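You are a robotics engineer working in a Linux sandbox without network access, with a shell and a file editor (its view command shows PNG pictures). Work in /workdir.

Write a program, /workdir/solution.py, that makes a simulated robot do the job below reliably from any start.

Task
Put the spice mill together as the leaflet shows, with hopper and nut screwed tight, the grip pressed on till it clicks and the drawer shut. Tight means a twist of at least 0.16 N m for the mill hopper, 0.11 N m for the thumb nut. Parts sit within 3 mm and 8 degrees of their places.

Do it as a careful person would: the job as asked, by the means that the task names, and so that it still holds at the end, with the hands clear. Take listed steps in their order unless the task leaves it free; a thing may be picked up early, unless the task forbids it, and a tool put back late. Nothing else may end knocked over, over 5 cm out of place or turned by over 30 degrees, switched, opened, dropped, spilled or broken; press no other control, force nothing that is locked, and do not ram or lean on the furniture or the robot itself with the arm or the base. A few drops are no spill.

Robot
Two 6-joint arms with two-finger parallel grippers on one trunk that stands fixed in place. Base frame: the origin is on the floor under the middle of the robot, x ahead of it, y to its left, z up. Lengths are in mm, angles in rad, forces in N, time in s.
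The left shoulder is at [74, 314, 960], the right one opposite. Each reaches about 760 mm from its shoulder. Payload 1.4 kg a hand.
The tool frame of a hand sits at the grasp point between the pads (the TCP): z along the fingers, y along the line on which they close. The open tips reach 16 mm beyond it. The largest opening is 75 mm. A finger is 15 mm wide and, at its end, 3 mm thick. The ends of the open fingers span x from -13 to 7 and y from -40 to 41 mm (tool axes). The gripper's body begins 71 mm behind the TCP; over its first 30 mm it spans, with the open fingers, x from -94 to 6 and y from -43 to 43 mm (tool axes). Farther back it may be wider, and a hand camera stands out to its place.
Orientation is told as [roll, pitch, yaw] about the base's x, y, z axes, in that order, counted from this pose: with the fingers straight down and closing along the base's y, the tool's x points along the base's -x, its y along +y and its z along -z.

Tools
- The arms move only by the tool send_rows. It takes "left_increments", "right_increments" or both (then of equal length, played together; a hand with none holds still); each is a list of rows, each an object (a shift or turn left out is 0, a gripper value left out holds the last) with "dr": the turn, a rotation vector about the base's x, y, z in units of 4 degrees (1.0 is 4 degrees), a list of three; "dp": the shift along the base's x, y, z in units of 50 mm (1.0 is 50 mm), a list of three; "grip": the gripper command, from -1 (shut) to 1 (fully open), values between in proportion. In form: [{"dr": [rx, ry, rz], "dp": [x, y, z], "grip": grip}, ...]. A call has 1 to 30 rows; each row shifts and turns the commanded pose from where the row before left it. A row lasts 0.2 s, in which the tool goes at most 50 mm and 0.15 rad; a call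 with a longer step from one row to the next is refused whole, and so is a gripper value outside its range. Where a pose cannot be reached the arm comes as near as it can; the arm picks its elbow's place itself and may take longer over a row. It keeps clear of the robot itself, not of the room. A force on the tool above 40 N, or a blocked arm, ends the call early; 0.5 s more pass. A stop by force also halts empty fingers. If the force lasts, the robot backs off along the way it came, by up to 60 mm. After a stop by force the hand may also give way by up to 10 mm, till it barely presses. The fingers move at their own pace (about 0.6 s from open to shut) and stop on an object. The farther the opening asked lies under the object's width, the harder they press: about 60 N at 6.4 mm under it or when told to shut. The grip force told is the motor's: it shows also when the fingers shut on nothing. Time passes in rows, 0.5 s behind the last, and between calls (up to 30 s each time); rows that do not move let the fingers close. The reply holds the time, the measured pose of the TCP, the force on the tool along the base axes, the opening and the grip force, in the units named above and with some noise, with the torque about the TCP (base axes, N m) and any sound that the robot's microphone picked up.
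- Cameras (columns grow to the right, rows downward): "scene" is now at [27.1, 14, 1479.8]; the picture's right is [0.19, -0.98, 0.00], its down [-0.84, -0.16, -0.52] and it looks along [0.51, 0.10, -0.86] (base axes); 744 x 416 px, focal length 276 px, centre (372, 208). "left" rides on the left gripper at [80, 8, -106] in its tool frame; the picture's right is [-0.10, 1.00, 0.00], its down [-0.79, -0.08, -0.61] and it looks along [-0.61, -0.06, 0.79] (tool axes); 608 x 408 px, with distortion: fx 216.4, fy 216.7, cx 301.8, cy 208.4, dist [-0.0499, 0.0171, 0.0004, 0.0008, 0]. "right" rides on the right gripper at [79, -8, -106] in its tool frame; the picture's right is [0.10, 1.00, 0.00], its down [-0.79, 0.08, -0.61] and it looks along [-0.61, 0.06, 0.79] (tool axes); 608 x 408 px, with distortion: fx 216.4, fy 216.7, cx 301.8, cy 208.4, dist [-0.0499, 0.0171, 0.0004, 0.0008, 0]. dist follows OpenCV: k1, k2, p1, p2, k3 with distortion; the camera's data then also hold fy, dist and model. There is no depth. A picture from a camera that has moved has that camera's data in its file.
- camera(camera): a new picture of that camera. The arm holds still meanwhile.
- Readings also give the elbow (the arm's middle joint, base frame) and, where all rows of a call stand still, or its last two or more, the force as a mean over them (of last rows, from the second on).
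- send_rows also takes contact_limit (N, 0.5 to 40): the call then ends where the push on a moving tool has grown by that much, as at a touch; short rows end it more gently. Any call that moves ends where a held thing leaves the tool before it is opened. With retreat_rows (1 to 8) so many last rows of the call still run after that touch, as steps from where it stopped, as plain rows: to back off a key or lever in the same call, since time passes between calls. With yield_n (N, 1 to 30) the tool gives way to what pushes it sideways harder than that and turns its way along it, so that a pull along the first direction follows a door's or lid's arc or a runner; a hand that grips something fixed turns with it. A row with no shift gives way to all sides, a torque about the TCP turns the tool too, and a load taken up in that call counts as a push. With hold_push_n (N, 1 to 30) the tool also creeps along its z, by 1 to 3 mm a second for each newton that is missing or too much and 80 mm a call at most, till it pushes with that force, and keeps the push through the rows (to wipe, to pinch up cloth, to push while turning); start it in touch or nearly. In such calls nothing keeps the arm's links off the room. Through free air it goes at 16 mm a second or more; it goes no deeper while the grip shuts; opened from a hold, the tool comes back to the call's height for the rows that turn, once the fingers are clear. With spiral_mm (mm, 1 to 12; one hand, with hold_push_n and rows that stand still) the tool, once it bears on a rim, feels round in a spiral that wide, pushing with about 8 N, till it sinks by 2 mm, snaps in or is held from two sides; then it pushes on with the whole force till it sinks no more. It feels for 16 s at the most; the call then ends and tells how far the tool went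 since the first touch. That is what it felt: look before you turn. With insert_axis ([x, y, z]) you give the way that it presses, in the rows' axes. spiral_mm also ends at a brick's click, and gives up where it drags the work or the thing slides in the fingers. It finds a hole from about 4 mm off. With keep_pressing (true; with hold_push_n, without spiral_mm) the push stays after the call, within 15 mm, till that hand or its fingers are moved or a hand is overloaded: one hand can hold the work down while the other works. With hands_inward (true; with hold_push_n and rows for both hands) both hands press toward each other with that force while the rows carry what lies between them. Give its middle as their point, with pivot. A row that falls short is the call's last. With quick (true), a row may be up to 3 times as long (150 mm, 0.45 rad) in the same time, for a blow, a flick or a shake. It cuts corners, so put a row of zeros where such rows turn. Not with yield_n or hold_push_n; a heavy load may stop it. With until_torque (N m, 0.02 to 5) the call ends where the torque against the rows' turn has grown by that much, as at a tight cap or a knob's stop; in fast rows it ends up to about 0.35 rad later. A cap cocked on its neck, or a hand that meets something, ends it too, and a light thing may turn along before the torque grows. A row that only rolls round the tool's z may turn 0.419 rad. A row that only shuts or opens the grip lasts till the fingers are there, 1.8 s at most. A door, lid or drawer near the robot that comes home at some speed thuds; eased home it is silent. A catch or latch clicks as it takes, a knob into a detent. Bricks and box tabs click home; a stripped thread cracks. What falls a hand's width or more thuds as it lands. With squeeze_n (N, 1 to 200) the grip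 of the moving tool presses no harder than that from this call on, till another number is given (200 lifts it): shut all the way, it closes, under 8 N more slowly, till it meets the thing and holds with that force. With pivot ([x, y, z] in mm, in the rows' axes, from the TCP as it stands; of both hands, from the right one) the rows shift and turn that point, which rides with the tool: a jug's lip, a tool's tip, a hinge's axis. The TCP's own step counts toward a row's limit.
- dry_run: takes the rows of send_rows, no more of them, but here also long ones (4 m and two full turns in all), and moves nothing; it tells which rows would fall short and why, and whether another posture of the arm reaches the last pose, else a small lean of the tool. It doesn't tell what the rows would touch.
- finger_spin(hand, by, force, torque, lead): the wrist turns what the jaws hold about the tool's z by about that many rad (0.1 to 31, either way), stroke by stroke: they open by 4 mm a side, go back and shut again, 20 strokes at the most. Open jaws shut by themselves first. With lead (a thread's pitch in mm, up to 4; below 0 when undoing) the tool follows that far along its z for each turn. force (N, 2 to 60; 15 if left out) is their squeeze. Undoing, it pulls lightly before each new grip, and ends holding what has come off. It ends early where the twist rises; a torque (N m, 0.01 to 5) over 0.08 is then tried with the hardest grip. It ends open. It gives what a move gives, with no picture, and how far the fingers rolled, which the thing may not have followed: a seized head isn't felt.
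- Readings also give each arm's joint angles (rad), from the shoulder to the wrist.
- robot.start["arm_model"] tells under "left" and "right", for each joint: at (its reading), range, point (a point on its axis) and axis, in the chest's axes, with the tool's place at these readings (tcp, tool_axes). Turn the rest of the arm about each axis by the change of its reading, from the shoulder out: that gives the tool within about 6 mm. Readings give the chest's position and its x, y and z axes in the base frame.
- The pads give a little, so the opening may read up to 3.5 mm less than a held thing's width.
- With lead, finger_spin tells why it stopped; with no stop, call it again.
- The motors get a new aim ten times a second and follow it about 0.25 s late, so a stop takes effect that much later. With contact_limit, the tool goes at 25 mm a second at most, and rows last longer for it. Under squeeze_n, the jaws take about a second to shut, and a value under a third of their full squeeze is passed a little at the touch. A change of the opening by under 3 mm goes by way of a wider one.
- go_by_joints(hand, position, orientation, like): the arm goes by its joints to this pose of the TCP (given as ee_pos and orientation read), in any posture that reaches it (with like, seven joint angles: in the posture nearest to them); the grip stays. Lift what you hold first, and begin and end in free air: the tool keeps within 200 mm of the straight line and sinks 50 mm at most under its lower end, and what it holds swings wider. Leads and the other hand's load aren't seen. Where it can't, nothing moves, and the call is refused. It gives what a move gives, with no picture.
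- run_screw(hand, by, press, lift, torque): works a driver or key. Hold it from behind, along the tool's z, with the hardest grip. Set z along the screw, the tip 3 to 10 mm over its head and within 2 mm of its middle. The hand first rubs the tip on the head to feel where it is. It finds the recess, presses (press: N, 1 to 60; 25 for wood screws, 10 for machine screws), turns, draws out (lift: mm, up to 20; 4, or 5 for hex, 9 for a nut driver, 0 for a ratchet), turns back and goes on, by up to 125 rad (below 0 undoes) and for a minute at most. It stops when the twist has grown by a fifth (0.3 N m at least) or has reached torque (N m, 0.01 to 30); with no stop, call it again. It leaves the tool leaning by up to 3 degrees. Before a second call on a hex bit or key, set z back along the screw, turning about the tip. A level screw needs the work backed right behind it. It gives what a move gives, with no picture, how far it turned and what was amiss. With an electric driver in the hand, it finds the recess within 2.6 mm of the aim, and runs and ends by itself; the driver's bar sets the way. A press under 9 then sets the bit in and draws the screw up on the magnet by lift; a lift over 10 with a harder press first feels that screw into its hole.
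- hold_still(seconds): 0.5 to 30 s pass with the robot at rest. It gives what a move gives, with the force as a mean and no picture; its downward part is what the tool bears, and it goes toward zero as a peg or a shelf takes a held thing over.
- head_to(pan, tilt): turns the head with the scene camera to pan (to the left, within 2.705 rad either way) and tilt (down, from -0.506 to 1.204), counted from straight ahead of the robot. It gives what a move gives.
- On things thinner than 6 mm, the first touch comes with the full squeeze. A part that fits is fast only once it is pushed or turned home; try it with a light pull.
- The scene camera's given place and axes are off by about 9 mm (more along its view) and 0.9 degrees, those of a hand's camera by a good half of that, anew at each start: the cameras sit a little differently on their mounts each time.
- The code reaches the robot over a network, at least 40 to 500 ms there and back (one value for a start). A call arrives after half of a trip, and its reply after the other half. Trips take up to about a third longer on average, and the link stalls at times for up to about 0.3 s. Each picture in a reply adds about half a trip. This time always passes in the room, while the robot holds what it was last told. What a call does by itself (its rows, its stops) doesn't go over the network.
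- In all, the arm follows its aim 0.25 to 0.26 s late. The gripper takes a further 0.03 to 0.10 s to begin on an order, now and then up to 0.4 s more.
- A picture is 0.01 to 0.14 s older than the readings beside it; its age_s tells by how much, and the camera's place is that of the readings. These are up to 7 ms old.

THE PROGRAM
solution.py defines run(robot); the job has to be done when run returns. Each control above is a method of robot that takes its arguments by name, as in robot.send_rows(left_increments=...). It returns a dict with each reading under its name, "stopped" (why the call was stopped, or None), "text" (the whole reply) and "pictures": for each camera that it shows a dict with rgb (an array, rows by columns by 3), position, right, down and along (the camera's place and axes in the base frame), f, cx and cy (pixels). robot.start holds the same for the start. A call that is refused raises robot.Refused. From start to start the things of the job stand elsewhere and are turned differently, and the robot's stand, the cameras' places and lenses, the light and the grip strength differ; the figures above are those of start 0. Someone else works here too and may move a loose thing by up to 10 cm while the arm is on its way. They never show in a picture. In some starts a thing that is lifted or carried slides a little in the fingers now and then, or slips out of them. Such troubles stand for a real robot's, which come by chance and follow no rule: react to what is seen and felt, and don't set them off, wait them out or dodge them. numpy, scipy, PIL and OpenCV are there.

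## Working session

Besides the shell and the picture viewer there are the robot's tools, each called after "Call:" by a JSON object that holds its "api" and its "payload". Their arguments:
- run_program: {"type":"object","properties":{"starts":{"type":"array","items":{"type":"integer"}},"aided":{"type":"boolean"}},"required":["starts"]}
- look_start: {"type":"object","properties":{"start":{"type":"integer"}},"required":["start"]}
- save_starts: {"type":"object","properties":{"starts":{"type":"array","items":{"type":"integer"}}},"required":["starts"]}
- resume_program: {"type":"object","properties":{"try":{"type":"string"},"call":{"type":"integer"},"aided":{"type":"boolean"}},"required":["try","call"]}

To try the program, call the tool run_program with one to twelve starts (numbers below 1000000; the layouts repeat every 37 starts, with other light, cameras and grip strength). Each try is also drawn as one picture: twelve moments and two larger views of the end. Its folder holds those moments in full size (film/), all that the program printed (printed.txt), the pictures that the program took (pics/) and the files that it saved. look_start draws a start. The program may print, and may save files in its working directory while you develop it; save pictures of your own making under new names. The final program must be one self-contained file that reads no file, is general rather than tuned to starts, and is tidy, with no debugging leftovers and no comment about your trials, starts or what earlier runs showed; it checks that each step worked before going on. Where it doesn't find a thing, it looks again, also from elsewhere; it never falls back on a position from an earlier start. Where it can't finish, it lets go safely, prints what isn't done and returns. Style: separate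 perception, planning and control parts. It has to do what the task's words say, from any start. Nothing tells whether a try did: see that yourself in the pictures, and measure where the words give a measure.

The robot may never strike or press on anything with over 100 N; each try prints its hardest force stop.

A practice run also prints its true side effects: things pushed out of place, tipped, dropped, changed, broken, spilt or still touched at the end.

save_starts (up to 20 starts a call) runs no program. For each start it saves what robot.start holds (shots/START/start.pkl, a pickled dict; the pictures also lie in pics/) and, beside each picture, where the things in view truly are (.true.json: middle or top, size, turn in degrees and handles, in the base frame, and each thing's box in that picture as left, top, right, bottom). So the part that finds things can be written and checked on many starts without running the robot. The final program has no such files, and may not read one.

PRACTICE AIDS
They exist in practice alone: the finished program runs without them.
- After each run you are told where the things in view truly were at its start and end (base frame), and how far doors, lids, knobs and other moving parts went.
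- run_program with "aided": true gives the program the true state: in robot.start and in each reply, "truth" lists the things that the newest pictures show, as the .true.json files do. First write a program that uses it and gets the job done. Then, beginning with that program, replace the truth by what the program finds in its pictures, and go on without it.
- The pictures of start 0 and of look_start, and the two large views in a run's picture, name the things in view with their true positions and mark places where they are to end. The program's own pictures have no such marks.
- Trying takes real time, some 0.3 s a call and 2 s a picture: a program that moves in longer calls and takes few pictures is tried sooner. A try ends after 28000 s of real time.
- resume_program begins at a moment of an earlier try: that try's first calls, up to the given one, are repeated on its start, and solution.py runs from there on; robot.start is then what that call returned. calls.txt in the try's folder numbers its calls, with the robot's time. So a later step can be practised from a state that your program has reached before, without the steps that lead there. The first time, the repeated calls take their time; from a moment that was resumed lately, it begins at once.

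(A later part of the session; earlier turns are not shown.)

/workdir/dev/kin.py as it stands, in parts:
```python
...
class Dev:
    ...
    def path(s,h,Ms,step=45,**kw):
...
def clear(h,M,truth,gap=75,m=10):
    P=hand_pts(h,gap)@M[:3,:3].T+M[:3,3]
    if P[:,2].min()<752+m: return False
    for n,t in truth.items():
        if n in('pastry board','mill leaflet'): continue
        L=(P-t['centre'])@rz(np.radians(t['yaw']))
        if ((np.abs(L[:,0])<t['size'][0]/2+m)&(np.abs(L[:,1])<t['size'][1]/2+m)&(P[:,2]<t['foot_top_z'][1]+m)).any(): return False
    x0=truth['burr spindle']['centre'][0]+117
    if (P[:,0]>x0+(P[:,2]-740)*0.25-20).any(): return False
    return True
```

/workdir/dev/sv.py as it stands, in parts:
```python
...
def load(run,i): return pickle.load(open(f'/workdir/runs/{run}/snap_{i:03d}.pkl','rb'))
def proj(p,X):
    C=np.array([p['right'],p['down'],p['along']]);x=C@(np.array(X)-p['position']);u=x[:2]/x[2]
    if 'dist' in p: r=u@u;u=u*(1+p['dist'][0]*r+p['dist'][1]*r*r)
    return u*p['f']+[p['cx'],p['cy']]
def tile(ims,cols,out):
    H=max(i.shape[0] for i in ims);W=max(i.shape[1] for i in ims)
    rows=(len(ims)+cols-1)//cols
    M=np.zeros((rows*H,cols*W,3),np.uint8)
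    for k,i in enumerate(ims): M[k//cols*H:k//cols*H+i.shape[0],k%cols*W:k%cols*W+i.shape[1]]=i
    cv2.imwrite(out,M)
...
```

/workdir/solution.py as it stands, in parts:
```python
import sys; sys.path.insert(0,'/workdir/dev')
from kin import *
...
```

View /workdir/v/a.png

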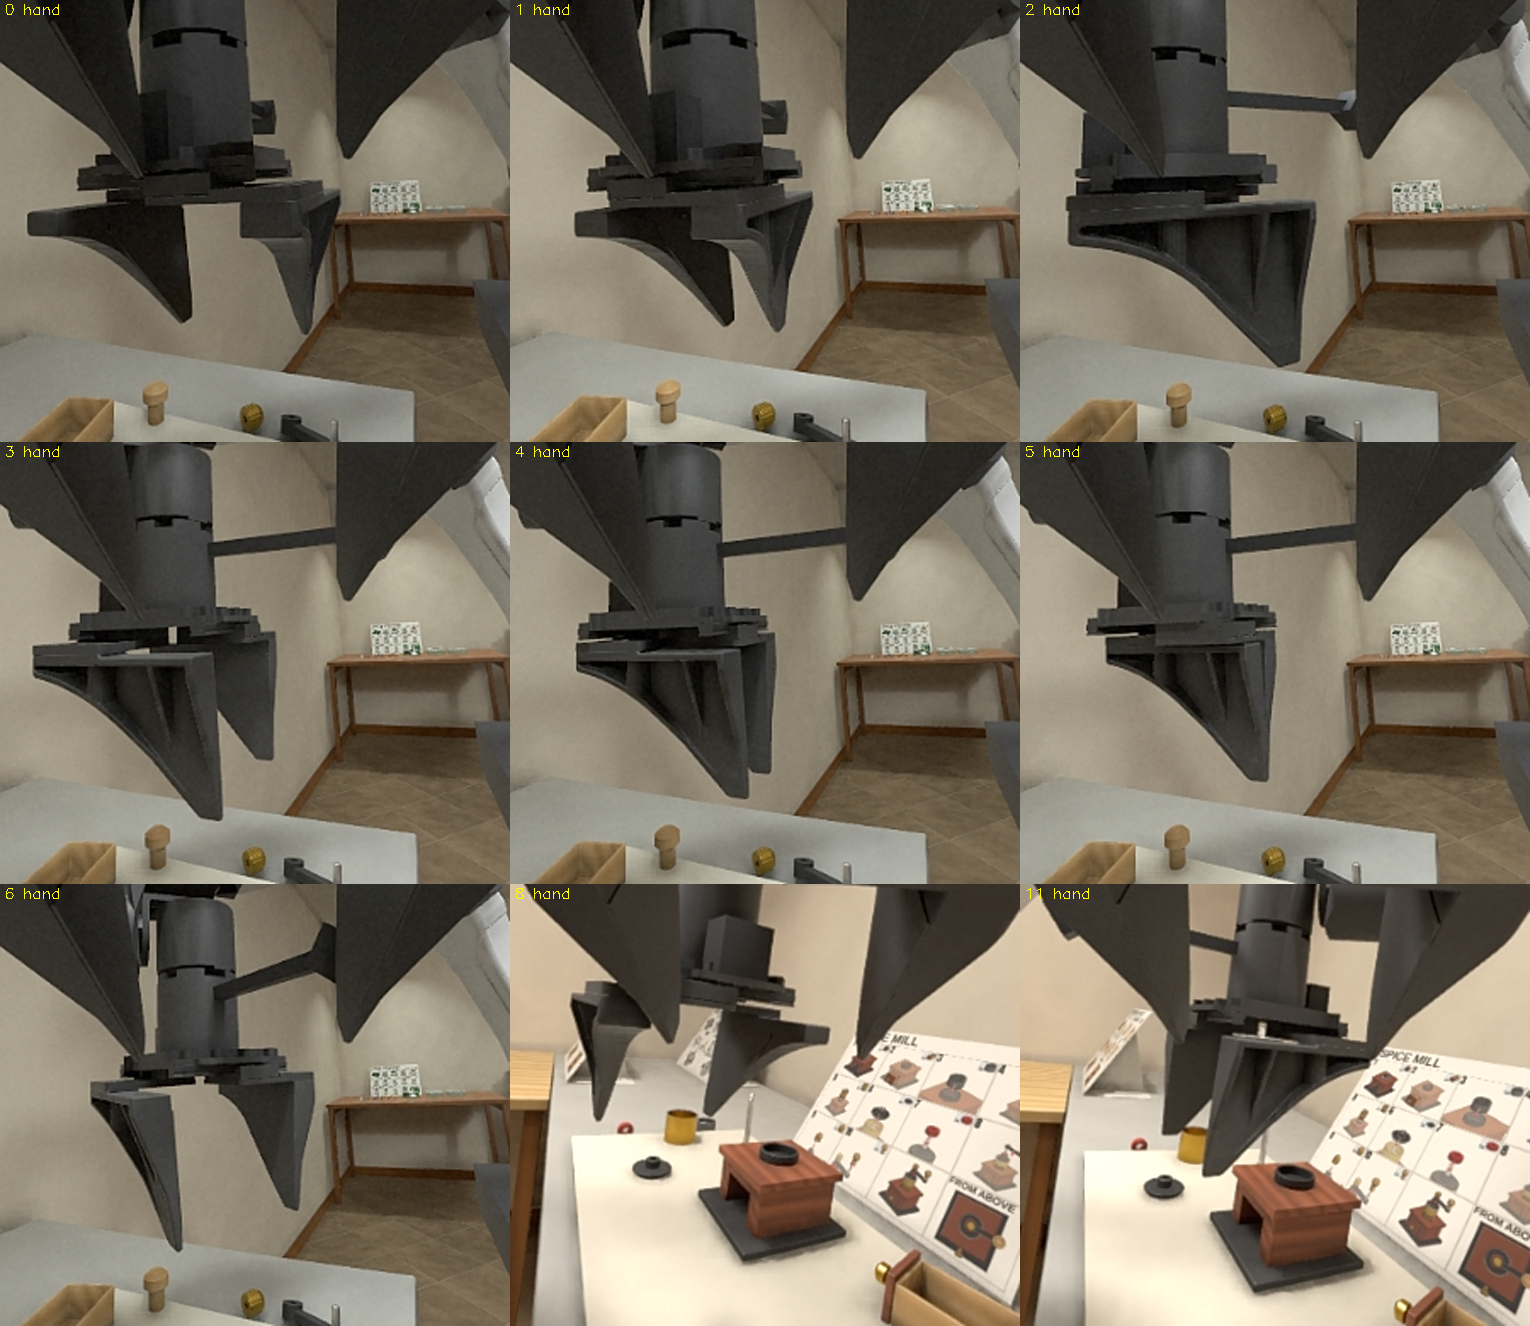

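```bash
mkdir -p /workdir/src && cd /workdir/src && cat > p1_math.py <<'E'
"""Assembles the spice mill in the order of its leaflet.

Lengths are in mm, angles in rad, poses are 4 x 4 matrices.  The file has these parts:
geometry, models, perception, planning, control and the job itself.
"""
import itertools
from dataclasses import dataclass

import cv2
import numpy as np
from scipy import ndimage
from scipy.spatial import ConvexHull
from scipy.spatial.transform import Rotation

# ======================================================================================
# Geometry
# ======================================================================================

X, Y, Z = np.eye(3)
norm = np.linalg.norm


def unit(v):
    v = np.asarray(v, float)
    return v / np.maximum(norm(v, axis=-1, keepdims=True), 1e-12)


def rot(vector):
    """Rotation matrix of a rotation vector."""
    return cv2.Rodrigues(np.array(vector, float))[0]


def rotvec(matrix):
    return Rotation.from_matrix(matrix[:3, :3]).as_rotvec()


def pose(position=(0, 0, 0), rotation=None):
    out = np.eye(4)
    out[:3, 3] = position
    if rotation is not None:
        out[:3, :3] = rotation
    return out


def inv(frame):
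    return pose(-frame[:3, :3].T @ frame[:3, 3], frame[:3, :3].T)


def apply(frame, points):
    return np.asarray(points, float) @ frame[:3, :3].T + frame[:3, 3]


def shifted(frame, shift):
    return pose(frame[:3, 3] + shift, frame[:3, :3])


def turned(frame, vector, about):
    """The frame turned by a rotation vector about a point."""
    turn = rot(vector)
    return pose(about + turn @ (frame[:3, 3] - about), turn @ frame[:3, :3])


def swing(a, b):
    """The shortest rotation vector that takes direction a to direction b."""
    axis = np.cross(a, b)
    if norm(axis) < 1e-9 and np.dot(a, b) < 0:
        return np.pi * unit(np.cross(a, X if abs(a[0]) < 0.9 else Y))
    return unit(axis) * np.arctan2(norm(axis), np.dot(a, b))


def angle_between(a, b):
    return np.arctan2(norm(np.cross(a, b)), np.dot(a, b))


def heading(v):
    return np.arctan2(v[1], v[0])


def level(angle):
    """The horizontal unit vector with that heading."""
    return np.array([np.cos(angle), np.sin(angle), 0.0])


def wrap(angle, period=2 * np.pi):
    return (angle + period / 2) % period - period / 2


class Hull:
    """A convex solid, given by its corners."""

    def __init__(self, corners, material):
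        self.corners, self.material = np.array(corners, float), material
        hull = ConvexHull(self.corners)
        self.planes = np.unique(hull.equations.round(6), axis=0)
        self.creases = []
        for i, others in enumerate(hull.neighbors):
            for j in others[others > i]:
                normals = hull.equations[[i, j], :3]
                if normals[0] @ normals[1] < 0.9999:
                    a, b = self.corners[np.intersect1d(hull.simplices[i], hull.simplices[j])]
                    self.creases.append((a, b, unit(normals.sum(0))))

    def cast(self, eye, rays):
        """Distance and surface normal where each ray meets the solid."""
        slope = rays @ self.planes[:, :3].T
        slope[slope == 0] = 1e-12
        t = -(self.planes[:, :3] @ eye + self.planes[:, 3]) / slope
        entries = np.where(slope < 0, t, -np.inf)
        near, far = entries.max(1), np.where(slope > 0, t, np.inf).min(1)
        return np.where((near < far) & (near > 0), near, np.inf), self.planes[entries.argmax(1), :3]

    def edges(self, eye, spacing):
        """Points on the edges, with their tangents and outward directions."""
        return [line_samples(a, b, out, spacing) for a, b, out in self.creases]


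class Lathe:
    """A solid of revolution; its profile runs counter-clockwise through (radius, height)."""

    def __init__(self, profile, material, place=None):
        self.profile, self.material = np.array(profile, float), material
        self.place = np.eye(4) if place is None else place
        a, b = self.profile, np.roll(self.profile, -1, 0)
        normals = unit((b - a)[:, ::-1] * [1, -1])
        before = np.roll(normals, 1, 0)
        self.rings = [(p, unit(n + m), n, m) for p, n, m in zip(a, normals, before) if p[0] > 0]
        real = a[:, 0] + b[:, 0] > 0
        self.a, self.b, self.normals = a[real], b[real], normals[real]
        around = np.array([level(t) for t in np.arange(16) * np.pi / 8])
        self.corners = apply(self.place, np.vstack([r * around + z * Z for r, z in a]))

    def cast(self, eye, rays):
        eye, rays = apply(inv(self.place), eye), rays @ self.place[:3, :3]
        (r0, z0), (r1, z1) = self.a.T, self.b.T
        flat = z0 == z1
        taper = (r1 - r0) / np.where(flat, 1, z1 - z0)
        radius, rise = r0 + taper * (eye[2] - z0), rays[:, 2:]
        across, toward = 1 - rise ** 2, rays[:, :2] @ eye[:2, None]
        qa, qb = across - (taper * rise) ** 2, toward - radius * taper * rise
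        with np.errstate(all="ignore"):
            root = np.sqrt(qb ** 2 - qa * (eye[:2] @ eye[:2] - radius ** 2))
            t = np.stack([(-qb - root) / qa, (-qb + root) / qa])
            height = eye[2] + t * rise
            t = np.where((height - z0) * (height - z1) < 0, t, np.inf)
            t = np.where(t > 0, t, np.inf).min(0)
            plane = (z0[flat] - eye[2]) / rise
            reach = eye[:2] @ eye[:2] + plane * (2 * toward + plane * across)
            on_ring = (reach - r0[flat] ** 2) * (reach - r1[flat] ** 2) < 0
            t[:, flat] = np.where(on_ring & (plane > 0), plane, np.inf)
        near, normal = t.min(1), self.normals[t.argmin(1)]
        radial = unit(eye[:2] + rays[:, :2] * np.minimum(near, 1e6)[:, None])
        return near, np.c_[radial * normal[:, :1], normal[:, 1]] @ self.place[:3, :3].T

    def edges(self, eye, spacing):
        eye, found = apply(inv(self.place), eye), []
        for (r, z), out, _, _ in self.rings:
            count = max(10, int(2 * np.pi * r / spacing))
            t = (np.arange(count) + 0.5) * 2 * np.pi / count
            radial = np.c_[np.cos(t), np.sin(t), 0 * t]
            found.append((r * radial + z * Z, np.cross(Z, radial), out[0] * radial + out[1] * Z))
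        for a, b, n in zip(self.a, self.b, self.normals):
            cosine = (n @ a - n[1] * eye[2]) / (n[0] * norm(eye[:2]) + 1e-9)
            if n[0] > 0.05 and abs(cosine) < 1:
                for side in (-1, 1):
                    radial = level(heading(eye) + side * np.arccos(cosine))
                    found.append(line_samples(a[0] * radial + a[1] * Z, b[0] * radial + b[1] * Z,
                                              n[0] * radial + n[1] * Z, spacing))
        turn = self.place[:3, :3].T
        return [(apply(self.place, p), t @ turn, n @ turn) for p, t, n in found]


def line_samples(a, b, outward, spacing):
    count = int(norm(b - a) / spacing + 0.5)
    steps = (np.arange(count)[:, None] + 0.5) / max(count, 1)
    return a + steps * (b - a), np.tile(unit(b - a), (count, 1)), np.tile(outward, (count, 1))


def box(xs, ys, zs, material):
    return Hull(list(itertools.product(xs, ys, zs)), material)


class Shape:
    """A rigid thing made of solids."""

    def __init__(self, *solids):
        self.solids = solids
        self.balls = []
        for solid in solids:
            middle = (solid.corners.min(0) + solid.corners.max(0)) / 2
            self.balls.append((middle, 1.02 * norm(solid.corners - middle, axis=1).max()))
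        self.corners = np.vstack([solid.corners for solid in solids])
        self.low, self.high = self.corners.min(0), self.corners.max(0)
        self.middle = (self.low + self.high) / 2
        self.radius = norm(self.corners - self.middle, axis=1).max()


def cast(things, rays):
    """Shoots rays from the origin at (shape, pose) pairs: distance, normal, material, thing."""
    depth, normals = np.full(len(rays), np.inf), np.zeros((len(rays), 3))
    material, owner = np.zeros(len(rays), int), np.full(len(rays), -1)
    for index, (shape, frame) in enumerate(things):
        eye, local = inv(frame)[:3, 3], rays @ frame[:3, :3]
        for solid, (middle, radius) in zip(shape.solids, shape.balls):
            to_ball = middle - eye
            near = np.flatnonzero(to_ball @ to_ball - (local @ to_ball) ** 2 < radius ** 2)
            if len(near):
                t, normal = solid.cast(eye, local[near])
                hit = t < depth[near]
                near = near[hit]
                depth[near], normals[near] = t[hit], normal[hit] @ frame[:3, :3].T
                material[near], owner[near] = solid.material, index
    return depth, normals, material, owner
E
cat > /workdir/dev/mfit.py <<'E'
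import sys; sys.path.insert(0,'/workdir/src'); sys.path.insert(0,'/workdir/dev')
from p1_math import *
from sv import load,tile
from scipy.spatial import cKDTree
np.set_printoptions(precision=2,suppress=True,linewidth=170)
class Cam:
    def __init__(s,p):
        s.rgb=p['rgb'].astype(np.float32);s.f=np.array([p['f'],p.get('fy',p['f'])]);s.c=np.array([p['cx'],p['cy']])+OFF
        s.dist=np.array(p.get('dist',np.zeros(5)),float);s.K=np.array([[s.f[0],0,s.c[0]],[0,s.f[1],s.c[1]],[0,0,1]])
        s.pose=pose(p['position'],Rotation.from_matrix(np.array([p['right'],p['down'],p['along']]).T).as_matrix())
    def proj(s,P):
        x,y=(P[...,:2]/P[...,2:]).T;r=x*x+y*y;k1,k2,p1,p2,_=s.dist;g=1+r*(k1+k2*r)
        return np.stack([x*g+2*p1*x*y+p2*(r+2*x*x),y*g+p1*(r+2*y*y)+2*p2*x*y],-1)*s.f+s.c
    def rays(s,uv):
        u=cv2.undistortPoints(uv.reshape(-1,1,2).astype(float),s.K,s.dist)[:,0];return unit(np.c_[u,np.ones(len(u))])
OFF=0.0
def samples(cam,shape,M,px=2.5,occ=()):
    eye=inv(M)[:3,3];sp=px*norm(apply(M,shape.middle))/cam.f[0]
    E=[e for so in shape.solids for e in so.edges(eye,sp)]
    P,Tn,N=[np.vstack([e[k] for e in E]) for k in range(3)]
    Pc=apply(M,P);k=Pc[:,2]>15;P,Tn,N,Pc=P[k],Tn[k],N[k],Pc[k]
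    uv=cam.proj(Pc);h,w=cam.rgb.shape[:2]
    k=(uv[:,0]>4)&(uv[:,0]<w-5)&(uv[:,1]>4)&(uv[:,1]<h-5)&(norm(Pc[:,:2],axis=1)<2*Pc[:,2]);P,Tn,N,Pc,uv=P[k],Tn[k],N[k],Pc[k],uv[k]
    Q=apply(M,P+0.2*N);things=[(shape,M)]+list(occ)
    d,_,_,_=cast(things,unit(Q));k=d>norm(Q,axis=1)-0.1;P,Tn,Pc,uv=P[k],Tn[k],Pc[k],uv[k]
    if not len(P): return P,uv,uv
    t=unit(cam.proj(apply(M,P+0.1*Tn))-uv);n=t[:,::-1]*[1,-1]
    da,na,ma,oa=cast(things,cam.rays(uv+0.8*n));db,nb,mb,ob=cast(things,cam.rays(uv-0.8*n))
    with np.errstate(all='ignore'):
        k=((ma!=mb)|((na*nb).sum(1)<0.8)|(np.abs(da-db)>6))&(oa<=0)&(ob<=0)
    return P[k],uv[k],n[k]
def peaks(cam,uv,n,L):
    s=np.arange(-L-1,L+1.01,0.5);t=n[:,::-1]*[1,-1]
    pr=0
    for o in(-1,0,1):
        g=(uv[:,None]+s[None,:,None]*n[:,None]+o*t[:,None]).astype(np.float32)
        pr=pr+cv2.remap(cam.rgb,g[...,0],g[...,1],cv2.INTER_CUBIC,borderMode=cv2.BORDER_REPLICATE)/3
    pr=ndimage.gaussian_filter1d(pr,1.0,axis=1)
    g=norm(pr[:,2:]-pr[:,:-2],axis=2)/np.sqrt(3);br=pr[:,1:-1].mean(2);s=s[1:-1]
    a,b,c=g[:,:-2],g[:,1:-1],g[:,2:]
    pk=(b>a)&(b>=c);off=np.where(pk,0.25*(a-c)/np.minimum(a-2*b+c,-1e-6),0)
    st=b/(0.04*br[:,1:-1]+2.5);st=np.where(pk,st**2/(1+st**2),0)
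    return s[1:-1]+off,st*np.minimum(1,b/b.max(1,keepdims=True)*2)
def step(M,x,c): 
    return shifted(turned(M,x[3:],c),x[:3])
def jac(cam,Pc,n,c):
    uv=cam.proj(Pc);G=np.stack([((cam.proj(Pc+0.01*e)-uv)*n).sum(1)/0.01 for e in np.eye(3)],1)
    return np.c_[G,np.cross(Pc-c,G)]
def search(cam,shape,M,R=16,occ=()):
    P,uv,n=samples(cam,shape,M,occ=occ)
    g=cv2.GaussianBlur(cam.rgb,(0,0),1.0);gx=cv2.Sobel(g,-1,1,0)/8;gy=cv2.Sobel(g,-1,0,1)/8;br=0.04*g.mean(2,keepdims=True)+2.5
    pad=lambda a:np.pad(a,((R+1,R+1),(R+1,R+1),(0,0)))
    gx,gy=pad(gx/br),pad(gy/br);S=0
    for (u,v),m in zip(uv.round().astype(int),n):
        a=gx[v+1:v+2*R+2,u+1:u+2*R+2];b=gy[v+1:v+2*R+2,u+1:u+2*R+2]
        e=((a*m[0]+b*m[1])**2).mean(2);S=S+e/(1+(a*a+b*b).mean(2))
    S=cv2.GaussianBlur(S,(0,0),0.8)
    dv,du=np.array(np.unravel_index(S.argmax(),S.shape))-R
    c=apply(M,shape.middle);u0=cam.proj(c[None]);r=cam.rays(u0+[du,dv])[0]
    return turned(M,swing(unit(c),r),np.zeros(3))
def fit(cam,shape,M,sig=(4,3,2,1.5,1,0.8,0.7),occ=(),sp=8,sr=0.06):
    M0=M;x0=np.zeros(6)
    for s_ in sig:
        P,uv,n=samples(cam,shape,M,occ=occ);d,st=peaks(cam,uv,n,int(2.5*s_+1.5));c=apply(M,shape.middle)
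        J=jac(cam,apply(M,P),n,c);x=np.zeros(6);I=np.diag([sp**-2.]*3+[sr**-2.]*3)
        for it in range(6):
            r=d-(J@x)[:,None];w=st*np.exp(-r*r/2/s_**2);W=w.sum(1);m=(w*d).sum(1)/(W+1e-9);W=W/(W+0.15)/s_**2/3
            x=np.linalg.solve(J.T@(J*W[:,None])+I,J.T@(W*m)-I@x0)
        M=step(M,x,c);x0+=x
    return M,(W*s_**2*3).mean()
def draw(cam,shape,M,sc=3,half=None,occ=(),extra=()):
    P,uv,n=samples(cam,shape,M,px=3,occ=occ)
    lo=np.maximum(uv.min(0)-8,0).astype(int);hi=(uv.max(0)+8).astype(int)
    im=cam.rgb[lo[1]:hi[1],lo[0]:hi[0],::-1];sc=half/max(im.shape[:2]) if half else sc
    im=(255*(im/255)**0.7).astype(np.uint8);im=cv2.resize(im,None,fx=sc,fy=sc,interpolation=cv2.INTER_CUBIC)
    for u in (uv-lo+0.5)*sc-0.5: cv2.circle(im,tuple((u*16).astype(int)),14,(0,255,0),-1,cv2.LINE_AA,4)
    return im[::-1,::-1].copy()
def fitdims(build,dims,views,free,iters=5,prior=2.0,sig=(2,1.5,1,0.8,0.7),occ=lambda i:()):
    """views: list of [cam,M]"""
    d0=dict(dims)
    for s_ in sig:
        sh=build(dims);alt=[build({**dims,k:dims[k]+0.05}) for k in free]
        H=np.eye(len(free))/prior**2;g=np.array([d0[k]-dims[k] for k in free])/prior**2
        for i,v in enumerate(views):
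            cam=v[0];v[1],_=fit(cam,sh,v[1],sig=(s_,s_),occ=occ(i));M=v[1]
            P,uv,n=samples(cam,sh,M,occ=occ(i));d,st=peaks(cam,uv,n,int(2.5*s_+1.5))
            w=st*np.exp(-d*d/2/s_**2);W=w.sum(1);m=(w*d).sum(1)/(W+1e-9);W=W/(W+0.15)/s_**2/3
            J=jac(cam,apply(M,P),n,apply(M,sh.middle));eye=inv(M)[:3,3];D=[]
            def dense(s):
                E=[e for so in s.solids for e in so.edges(eye,0.25)];return np.vstack([e[0] for e in E]),np.vstack([e[1] for e in E])
            def near(s):
                Q,Tq=dense(s);j=cKDTree(Q).query(P)[1];return Q[j]+Tq[j]*((P-Q[j])*Tq[j]).sum(1)[:,None]
            Q0=near(sh)
            for a in alt: D.append((((near(a)-Q0)@M[:3,:3].T)*J[:,:3]).sum(1)/0.05)
            D=np.array(D).T;A=J.T@(J*W[:,None])+np.diag([1e-2]*3+[100]*3);B=J.T@(D*W[:,None]);Ai=np.linalg.inv(A)
            H+=D.T@(D*W[:,None])-B.T@Ai@B;g+=D.T@(W*m)-B.T@Ai@(J.T@(W*m))
        x=np.linalg.solve(H,g)
        for k,dx in zip(free,x): dims[k]+=1.3*np.clip(dx,-1.5,1.5)
    sd=np.sqrt(np.diag(np.linalg.inv(H)))
    print(' '.join('%s=%.2f(%.2f)'%(k,dims[k],s) for k,s in zip(free,sd)))
    return dims
def truepose(d,name,shape):
    t=d['truth'][name];R=rot(Z*np.radians(t['yaw']));c=np.array(t['centre'],float)
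    M=pose(c-R@shape.middle,R)
    if t['tilt']==0: M[2,3]=t['foot_top_z'][0]-shape.low[2]
    return M
def fingers(gap,h):
    so=[]
    for s in(-1,1):
        so.append(Hull([[x,s*(gap/2+y),z] for x,z,t in((9,18,5),(-9,18,5),(9,-71,33),(-80,-71,33),(-80,-55,28)) for y in(-2,t)],9))
    so.append(box((-94,0),(-55,55),(-200,-66),9))
    y=8 if h=='left' else -8;k=-0.098 if h=='left' else 0.098
    C=pose([80,y,-106],Rotation.from_matrix(np.array([[k,.995,0],[-.787,k*.79,-.613],[-.61,k*.61,.79]]).T).as_matrix())
    return [(Shape(*so),inv(C))]
E
cat > /workdir/dev/m_case.py <<'E'
from mfit import *
def case(d):
    return Shape(box((-70,70),(-70,70),(0,d['bh']),1),
      box((-d['w'],-d['o']),(-d['l'],d['l']),(d['bh'],d['h']),2),box((d['o'],d['w']),(-d['l'],d['l']),(d['bh'],d['h']),2),
      box((-d['o'],d['o']),(-d['l'],d['l']),(d['oh'],d['h']),2),box((-d['o'],d['o']),(d['back'],d['l']),(d['bh'],d['oh']),2),
      box((-d['t'],d['t']),(-d['t'],d['t']),(d['h'],d['th']),2),
      Lathe([(d['hole'],d['th']),(d['ro'],d['th']),(d['ro'],d['sh']),(d['ri'],d['sh']),(d['ri'],d['fl']),(d['hole'],d['fl'])],1))
dims=dict(bh=10,w=52,o=27,l=52,h=66,oh=52,back=42,t=57,th=75,ro=25,ri=21.5,fl=77,hole=3.3,sh=88)
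if __name__=='__main__':
    sh=case(dims);V=[];O=[];DD=[]
    for run,idx in (('007_start31',[10,11,12,14,15,16,37,38,39]),('007_start32',[9,10,11,12,13,14,38,39,40,41,42])):
        for i in idx:
            d=load(run,i);cam=Cam(d['pic']);M=inv(cam.pose)@truepose(d,'spice mill case',sh);occ=fingers(75,d['cam'])
            M=search(cam,sh,M,occ=occ);M,q=fit(cam,sh,M,sig=(5,4,4,3,3,2),occ=occ);V.append([cam,M]);O.append(occ);DD.append(d)
    for rep in range(2): dims=fitdims(case,dims,V,[k for k in dims if k not in('back',)],sig=(3,2,2,1.5,1,.8) if rep==0 else (1,.8,.7),occ=lambda i:O[i],prior=4)
    sh=case(dims)
    for (cam,M),d in zip(V,DD):
        C=truepose(d,'spice mill case',sh)@inv(M);E=C@inv(cam.pose)
        tcp=np.array(d['read'][d['cam']+'_ee_pos'])
        print(d['cam'],tcp,'tcp err',apply(E,tcp)-tcp,'rot',np.degrees(rotvec(E)))
    tile([draw(c,sh,M,half=370,occ=o) for (c,M),o in zip(V,O)][::2],4,'/workdir/v/a.png')
E
cd /workdir/dev; time python3 m_case.py
```

```text
bh=10.49(0.15) w=51.23(0.06) o=28.99(0.05) l=50.50(0.08) h=67.88(0.17) oh=53.17(0.18) t=57.00(0.05) th=77.35(0.16) ro=24.37(0.05) ri=22.54(0.06) fl=77.06(4.00) hole=3.25(4.00) sh=89.11(0.17)
bh=10.83(0.14) w=51.21(0.05) o=28.98(0.05) l=50.67(0.07) h=68.19(0.15) oh=53.52(0.16) t=57.06(0.04) th=77.61(0.15) ro=24.45(0.04) ri=21.91(0.05) fl=77.06(4.00) hole=3.25(4.00) sh=89.34(0.15)
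left [526.8 129.2 917.8] tcp err [-1.34 -4.16 -0.62] rot [-2.49 -2.76  5.01]
left [487.5 128.4 890.2] tcp err [ 0.49 -5.73  5.75] rot [-3.96 -2.36  4.09]
left [459.1 127.9 878.9] tcp err [-2.2  -6.78 11.05] rot [-5.27 -2.33  2.56]
left [517.2 124.2 879.7] tcp err [-2.51 -7.5   6.16] rot [-3.29 -1.8   4.06]
left [470.9 148.2 884.7] tcp err [-4.93 -9.39  9.7 ] rot [-3.26 -1.32  3.74]
left [472.8 121.8 884.1] tcp err [ 0.55 -4.93  8.08] rot [-5.01 -2.82  3.32]
right [456.1 145.4 873.6] tcp err [-10.67   1.54   1.79] rot [-2.24 -0.9   1.55]
right [435.8 147.1 878.2] tcp err [-10.33  -1.54  -0.08] rot [-2.77 -0.64  1.32]
right [482.3 108.6 882.1] tcp err [-6.94 -0.47  0.14] rot [-1.43 -2.7   0.24]
left [521.2  23.9 883. ] tcp err [-7.57 -1.96  5.21] rot [-2.33 -1.65  2.49]
left [493.1  22.4 877.8] tcp err [-9.13 -1.57  8.04] rot [-3.07 -1.78  1.9 ]
left [472.1  24.7 876. ] tcp err [-11.31  -1.77   9.33] rot [-3.46 -1.68  0.83]
left [550.   16.2 880.2] tcp err [-9.27 -2.94  6.46] rot [-1.39 -1.53  2.62]
left [508.4  47.8 884.2] tcp err [-9.08 -1.72  9.06] rot [-1.87 -1.55  2.22]
left [508.2  14.7 884.6] tcp err [-8.56 -1.39  6.04] rot [-3.33 -1.83  2.14]
right [525.9  40.1 902.2] tcp err [-16.18  -4.53   5.71] rot [ 1.15 -0.06 -1.07]
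right [493.4  39.5 878. ] tcp err [-16.87  -5.07   3.4 ] rot [ 1.4  -0.22 -0.65]
right [471.9  39.4 876.9] tcp err [-16.43  -5.84   0.33] rot [1.6  0.06 0.16]
right [510.    8.9 885.4] tcp err [-10.57 -10.18   4.53] rot [ 0.44  0.19 -1.49]
right [509.6  49.2 884.8] tcp err [-17.77  -2.11   4.94] rot [ 1.77 -0.47 -0.67]
real	0m30.277s
user	0m30.051s
sys	0m0.272s
```

View /workdir/v/a.png

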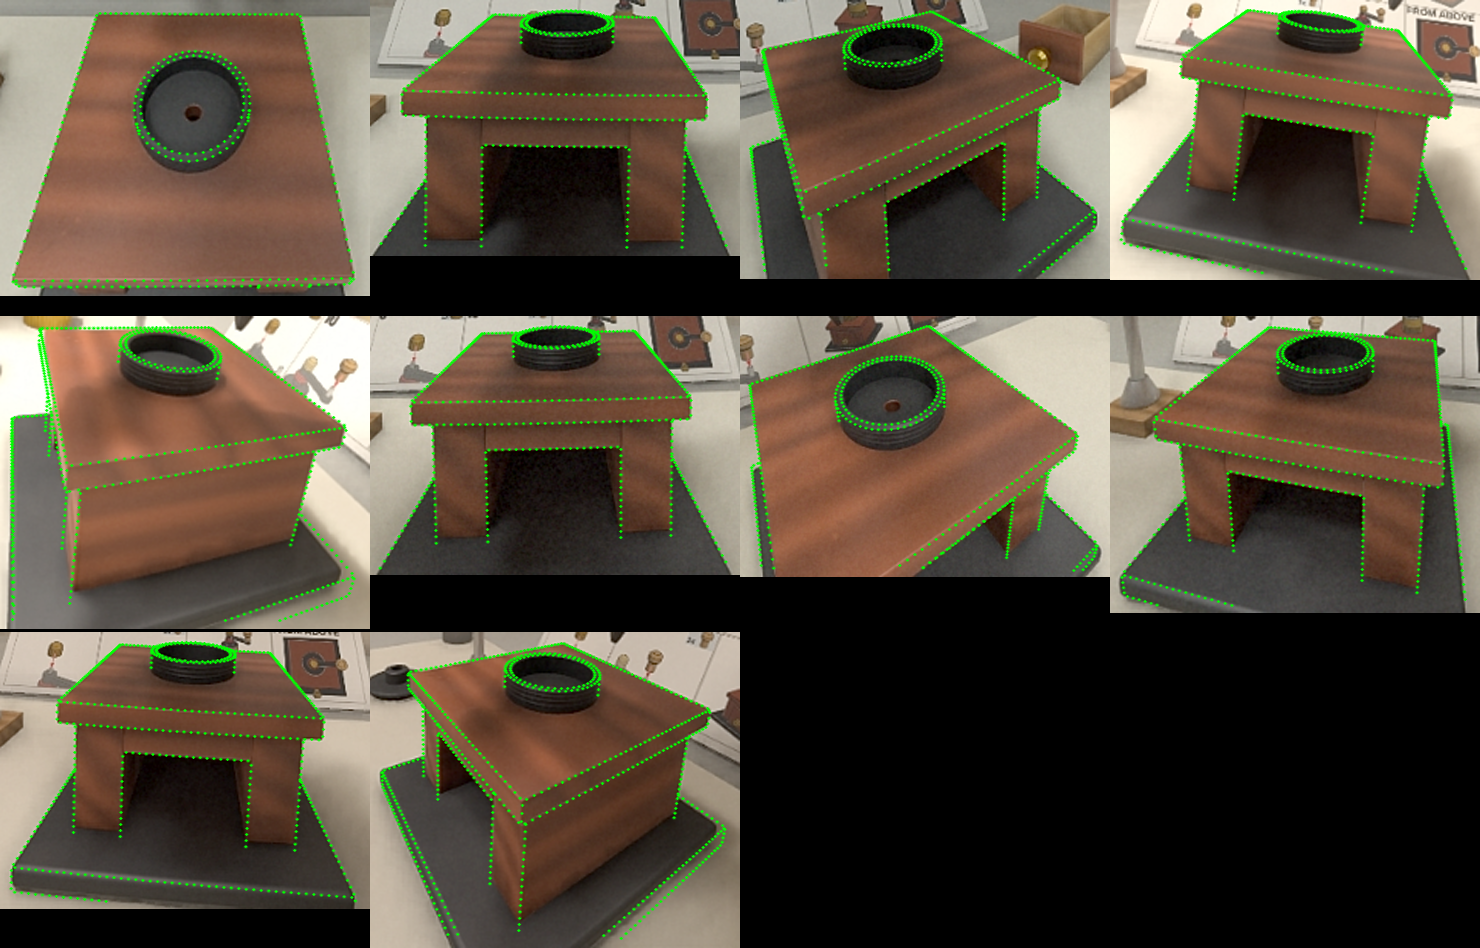

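```bash
cd /workdir/dev; python3 - <<'E'
s=open('mfit.py').read()
s=s.replace("Q=apply(M,P+0.2*N)","Q=Pc").replace("k=d>norm(Q,axis=1)-0.1","k=d>norm(Q,axis=1)-0.3")
open('mfit.py','w').write(s)
s=open('m_case.py').read()
s=s.replace("dims=dict(bh=10,w=52,o=27,l=52,h=66,oh=52,back=42,t=57,th=75,ro=25,ri=21.5,fl=77,hole=3.3,sh=88)","dims=dict(bh=12,w=51,o=29,l=51,h=67,oh=53,back=42,t=57,th=76,ro=24.4,ri=21.5,fl=78,hole=3.3,sh=88)")
s=s.replace("sig=(5,4,4,3,3,2),occ=occ","sig=(7,6,5,5,4,4,3,3,2),occ=occ,sp=20,sr=0.1")
open('m_case.py','w').write(s)
E
time python3 m_case.py
```

```text
bh=12.45(0.15) w=52.10(0.05) o=29.76(0.04) l=49.82(0.07) h=68.99(0.16) oh=53.40(0.17) t=57.43(0.05) th=78.50(0.16) ro=24.55(0.04) ri=22.85(0.06) fl=77.97(4.00) hole=4.02(0.66) sh=90.25(0.17)
bh=12.51(0.13) w=51.94(0.05) o=29.70(0.04) l=50.20(0.06) h=69.16(0.15) oh=53.80(0.15) t=57.47(0.04) th=78.61(0.15) ro=24.56(0.04) ri=22.90(0.06) fl=77.97(4.00) hole=4.76(0.53) sh=90.43(0.15)
left [526.8 129.2 917.8] tcp err [-2.06 -5.35  1.14] rot [-1.89 -2.9   5.09]
left [487.5 128.4 890.2] tcp err [-0.35 -5.95  7.45] rot [-3.91 -2.23  4.11]
left [459.1 127.9 878.9] tcp err [-3.61 -7.04 12.57] rot [-5.23 -2.26  2.57]
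left [517.2 124.2 879.7] tcp err [-3.27 -7.03  7.65] rot [-3.47 -1.93  4.08]
left [470.9 148.2 884.7] tcp err [-5.69 -8.57 10.94] rot [-3.44 -1.43  3.6 ]
left [472.8 121.8 884.1] tcp err [-0.28 -5.58  9.52] rot [-4.86 -2.77  3.54]
right [456.1 145.4 873.6] tcp err [-12.29   1.67   3.22] rot [-2.29 -0.86  1.4 ]
right [435.8 147.1 878.2] tcp err [-12.31  -1.1    1.11] rot [-2.71 -0.43  0.66]
right [482.3 108.6 882.1] tcp err [-7.34 -0.86  0.87] rot [-1.18 -2.99  0.34]
left [521.2  23.9 883. ] tcp err [-8.48 -2.26  6.7 ] rot [-2.2  -1.88  2.81]
left [493.1  22.4 877.8] tcp err [-10.71  -1.66   9.62] rot [-3.06 -1.66  1.85]
left [472.1  24.7 876. ] tcp err [-13.46  -1.84  10.5 ] rot [-3.44 -1.58  0.78]
left [550.   16.2 880.2] tcp err [-9.98 -2.27  7.8 ] rot [-1.64 -1.68  2.57]
left [508.4  47.8 884.2] tcp err [-9.54 -0.93  9.98] rot [-2.05 -1.82  2.  ]
left [508.2  14.7 884.6] tcp err [-9.22 -2.19  7.12] rot [-3.07 -2.07  2.28]
right [525.9  40.1 902.2] tcp err [-17.08  -4.58   7.57] rot [ 1.16  0.16 -1.09]
right [493.4  39.5 878. ] tcp err [-18.51  -5.02   4.91] rot [ 1.39 -0.17 -0.75]
right [471.9  39.4 876.9] tcp err [-18.58  -5.6    1.72] rot [ 1.58  0.48 -0.13]
right [510.    8.9 885.4] tcp err [-11.34 -11.32   6.5 ] rot [ 0.04  0.15 -1.46]
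right [509.6  49.2 884.8] tcp err [-18.37  -1.27   6.1 ] rot [ 1.54 -0.64 -0.97]
real	0m45.930s
user	0m45.748s
sys	0m0.321s
```

View /workdir/v/a.png

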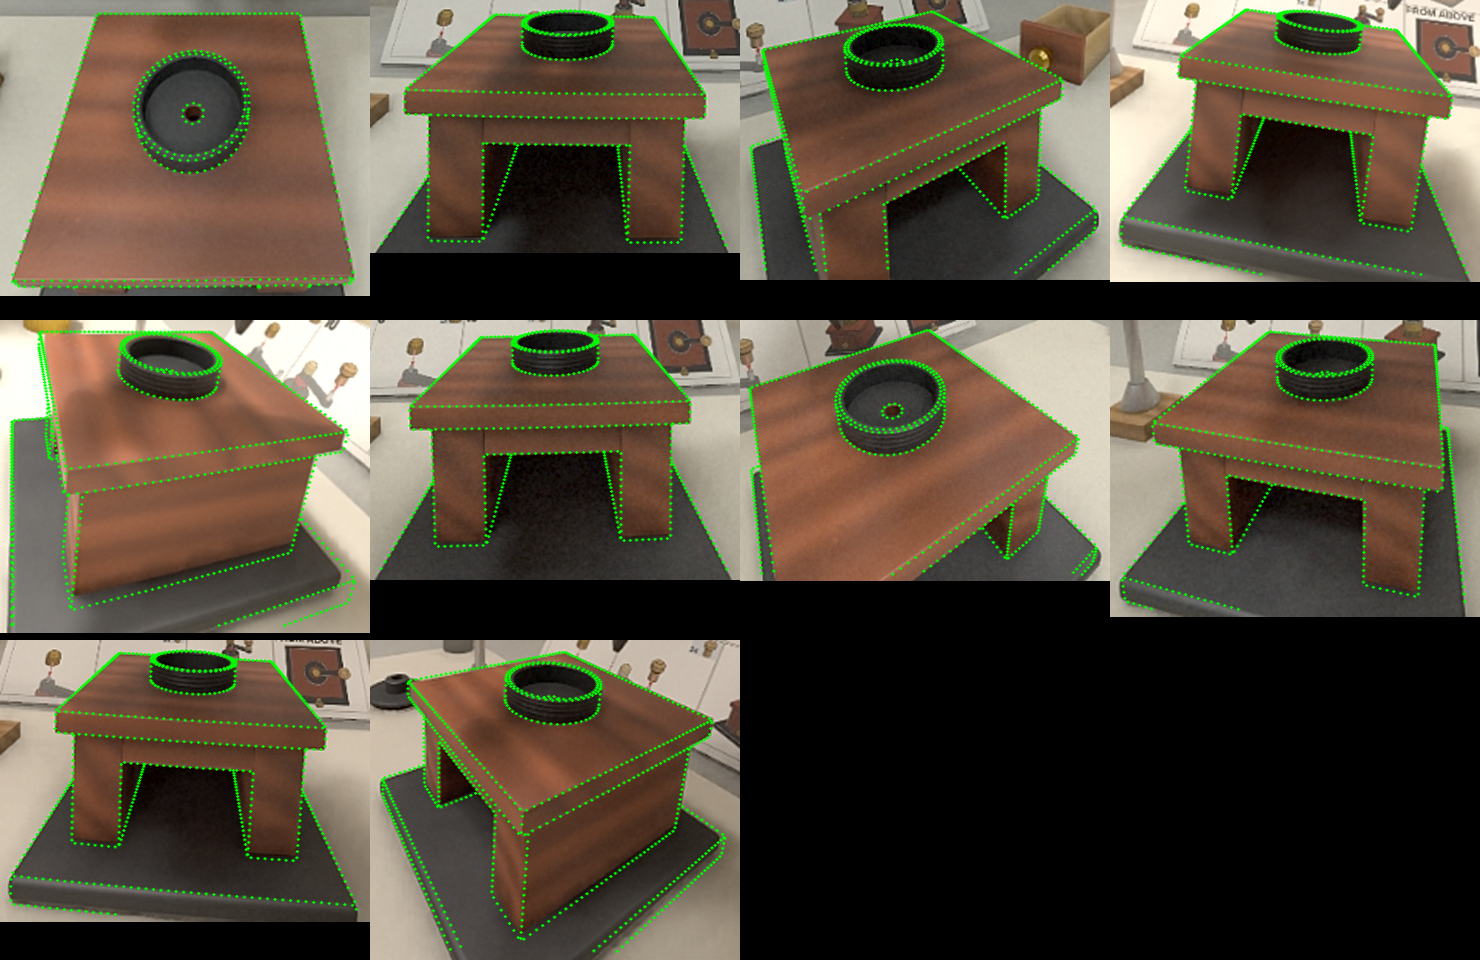

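```bash
cd /workdir/dev; cat > m_case.py <<'E'
from mfit import *
import pickle
def case(d):
    c=d['bev'];B=70
    base=Hull([[sx*(B-a),sy*(B-b),z] for sx in(-1,1) for sy in(-1,1) for a,b,z in((c,c,0),(0,c,c),(c,0,c),(0,c,d['bh']-c),(c,0,d['bh']-c),(c,c,d['bh']))],1)
    ys=(-d['l'],d['l2'])
    return Shape(base,
      box((-d['w'],-d['o']),ys,(d['bh'],d['h']),2),box((d['o'],d['w']),ys,(d['bh'],d['h']),2),
      box((-d['o'],d['o']),ys,(d['oh'],d['h']),2),box((-d['o'],d['o']),(d['back'],d['l2']),(d['bh'],d['oh']),2),
      box((-d['t'],d['t']),(-d['tf'],d['tb']),(d['h'],d['th']),2),
      Lathe([(d['hole'],d['th']),(d['ro'],d['th']),(d['ro'],d['sh']),(d['ri'],d['sh']),(d['ri'],d['fl']),(d['hole'],d['fl'])],1))
dims=dict(bev=1.2,bh=12,w=51,o=29,l=50,l2=50,h=67,oh=53,back=42,t=56,tf=56,tb=56,th=76,ro=24,ri=21.5,fl=77,hole=3.3,sh=88)
if __name__=='__main__':
    sh=case(dims);V=[];O=[];DD=[]
    for run,idx in (('007_start31',[10,11,12,14,15,16,37,38,39]),('007_start32',[9,10,11,12,13,14,38,39,40,41,42])):
        for i in idx:
            d=load(run,i);cam=Cam(d['pic']);M=inv(cam.pose)@truepose(d,'spice mill case',sh);occ=fingers(75,d['cam'])
            best=None
            for dz in (0,):
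              for r in ([0,0,0],[0,0,.07],[0,0,-.07],[0.06,0,0],[-0.06,0,0],[0,.06,0],[0,-.06,0]):
                M1=turned(M,r,apply(M,sh.middle));M1=search(cam,sh,M1,occ=occ,R=22);M1,q=fit(cam,sh,M1,sig=(5,4,3,2,1.5,1),occ=occ,sp=20,sr=0.1)
                if best is None or q>best[0]: best=q,M1
            V.append([cam,best[1]]);O.append(occ);DD.append(d)
    for rep in range(2): dims=fitdims(case,dims,V,[k for k in dims if k not in('back','bev','sh')],sig=(2,2,1.5,1,.8) if rep==0 else (1,.8,.7),occ=lambda i:O[i],prior=4)
    sh=case(dims)
    for (cam,M),d in zip(V,DD):
        C=truepose(d,'spice mill case',sh)@inv(M);E=C@inv(cam.pose)
        tcp=np.array(d['read'][d['cam']+'_ee_pos'])
        print(d['cam'],tcp,'tcp err',apply(E,tcp)-tcp,'rot',np.degrees(rotvec(E)),'%.2f'%fit(cam,sh,M,sig=(.7,))[1])
    tile([draw(V[i][0],sh,V[i][1],half=480,occ=O[i]) for i in (0,2,6,8,17,18)],3,'/workdir/v/a.png')
E
time python3 m_case.py
```

```text
bh=10.84(0.06) w=51.64(0.05) o=29.46(0.04) l=48.34(0.07) l2=51.32(0.32) h=66.21(0.07) oh=50.96(0.09) t=57.12(0.05) tf=55.54(0.07) tb=58.90(0.19) th=75.80(0.05) ro=23.84(0.04) ri=22.07(0.06) fl=76.49(0.10) hole=3.55(0.14)
bh=10.82(0.05) w=51.55(0.04) o=29.43(0.03) l=48.60(0.06) l2=51.09(0.29) h=66.35(0.06) oh=51.14(0.08) t=57.02(0.04) tf=55.75(0.07) tb=58.56(0.17) th=75.90(0.05) ro=23.98(0.04) ri=21.42(0.05) fl=76.86(0.09) hole=3.49(0.12)
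left [526.8 129.2 917.8] tcp err [-1.16 -4.38 -2.8 ] rot [-2.4  -3.49  4.93] 0.82
left [487.5 128.4 890.2] tcp err [ 1.85 -5.8   3.93] rot [-3.92 -2.32  4.1 ] 0.81
left [459.1 127.9 878.9] tcp err [-1.25 -6.93  9.5 ] rot [-5.25 -2.23  2.65] 0.80
left [517.2 124.2 879.7] tcp err [-1.44 -7.15  4.3 ] rot [-3.51 -2.06  4.13] 0.78
left [470.9 148.2 884.7] tcp err [-3.4  -9.05  7.63] rot [-3.49 -1.45  3.59] 0.76
left [472.8 121.8 884.1] tcp err [ 1.78 -5.16  6.29] rot [-4.91 -2.91  3.46] 0.80
right [456.1 145.4 873.6] tcp err [-9.8   1.67  0.17] rot [-2.29 -0.86  1.44] 0.80
right [435.8 147.1 878.2] tcp err [-9.52 -1.16 -1.74] rot [-2.71 -0.56  0.7 ] 0.77
right [482.3 108.6 882.1] tcp err [-6.43 -1.1  -1.21] rot [-1.59 -3.09  1.14] 0.64
left [521.2  23.9 883. ] tcp err [-6.22 -2.17  3.32] rot [-2.22 -1.83  2.74] 0.80
left [493.1  22.4 877.8] tcp err [-8.26 -1.61  6.46] rot [-3.06 -1.74  1.87] 0.81
left [472.1  24.7 876. ] tcp err [-11.    -1.81   7.64] rot [-3.44 -1.75  0.78] 0.79
left [550.   16.2 880.2] tcp err [-8.12 -2.6   4.35] rot [-1.71 -1.91  2.69] 0.78
left [508.4  47.8 884.2] tcp err [-7.65 -1.72  7.03] rot [-1.88 -1.74  2.01] 0.72
left [508.2  14.7 884.6] tcp err [-7.04 -1.72  3.8 ] rot [-3.1  -2.21  2.22] 0.78
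right [525.9  40.1 902.2] tcp err [-14.81  -4.47   4.02] rot [ 1.12  0.06 -1.1 ] 0.81
right [493.4  39.5 878. ] tcp err [-16.    -5.02   1.81] rot [ 1.4  -0.2  -0.78] 0.80
right [471.9  39.4 876.9] tcp err [-15.82  -5.57  -1.3 ] rot [ 1.6   0.13 -0.18] 0.77
right [510.    8.9 885.4] tcp err [ -9.07 -10.39   3.01] rot [ 0.35  0.28 -1.19] 0.71
right [509.6  49.2 884.8] tcp err [-16.09  -1.7    2.66] rot [ 1.5  -0.79 -0.86] 0.79
real	1m4.391s
user	1m3.421s
sys	0m1.112s
```

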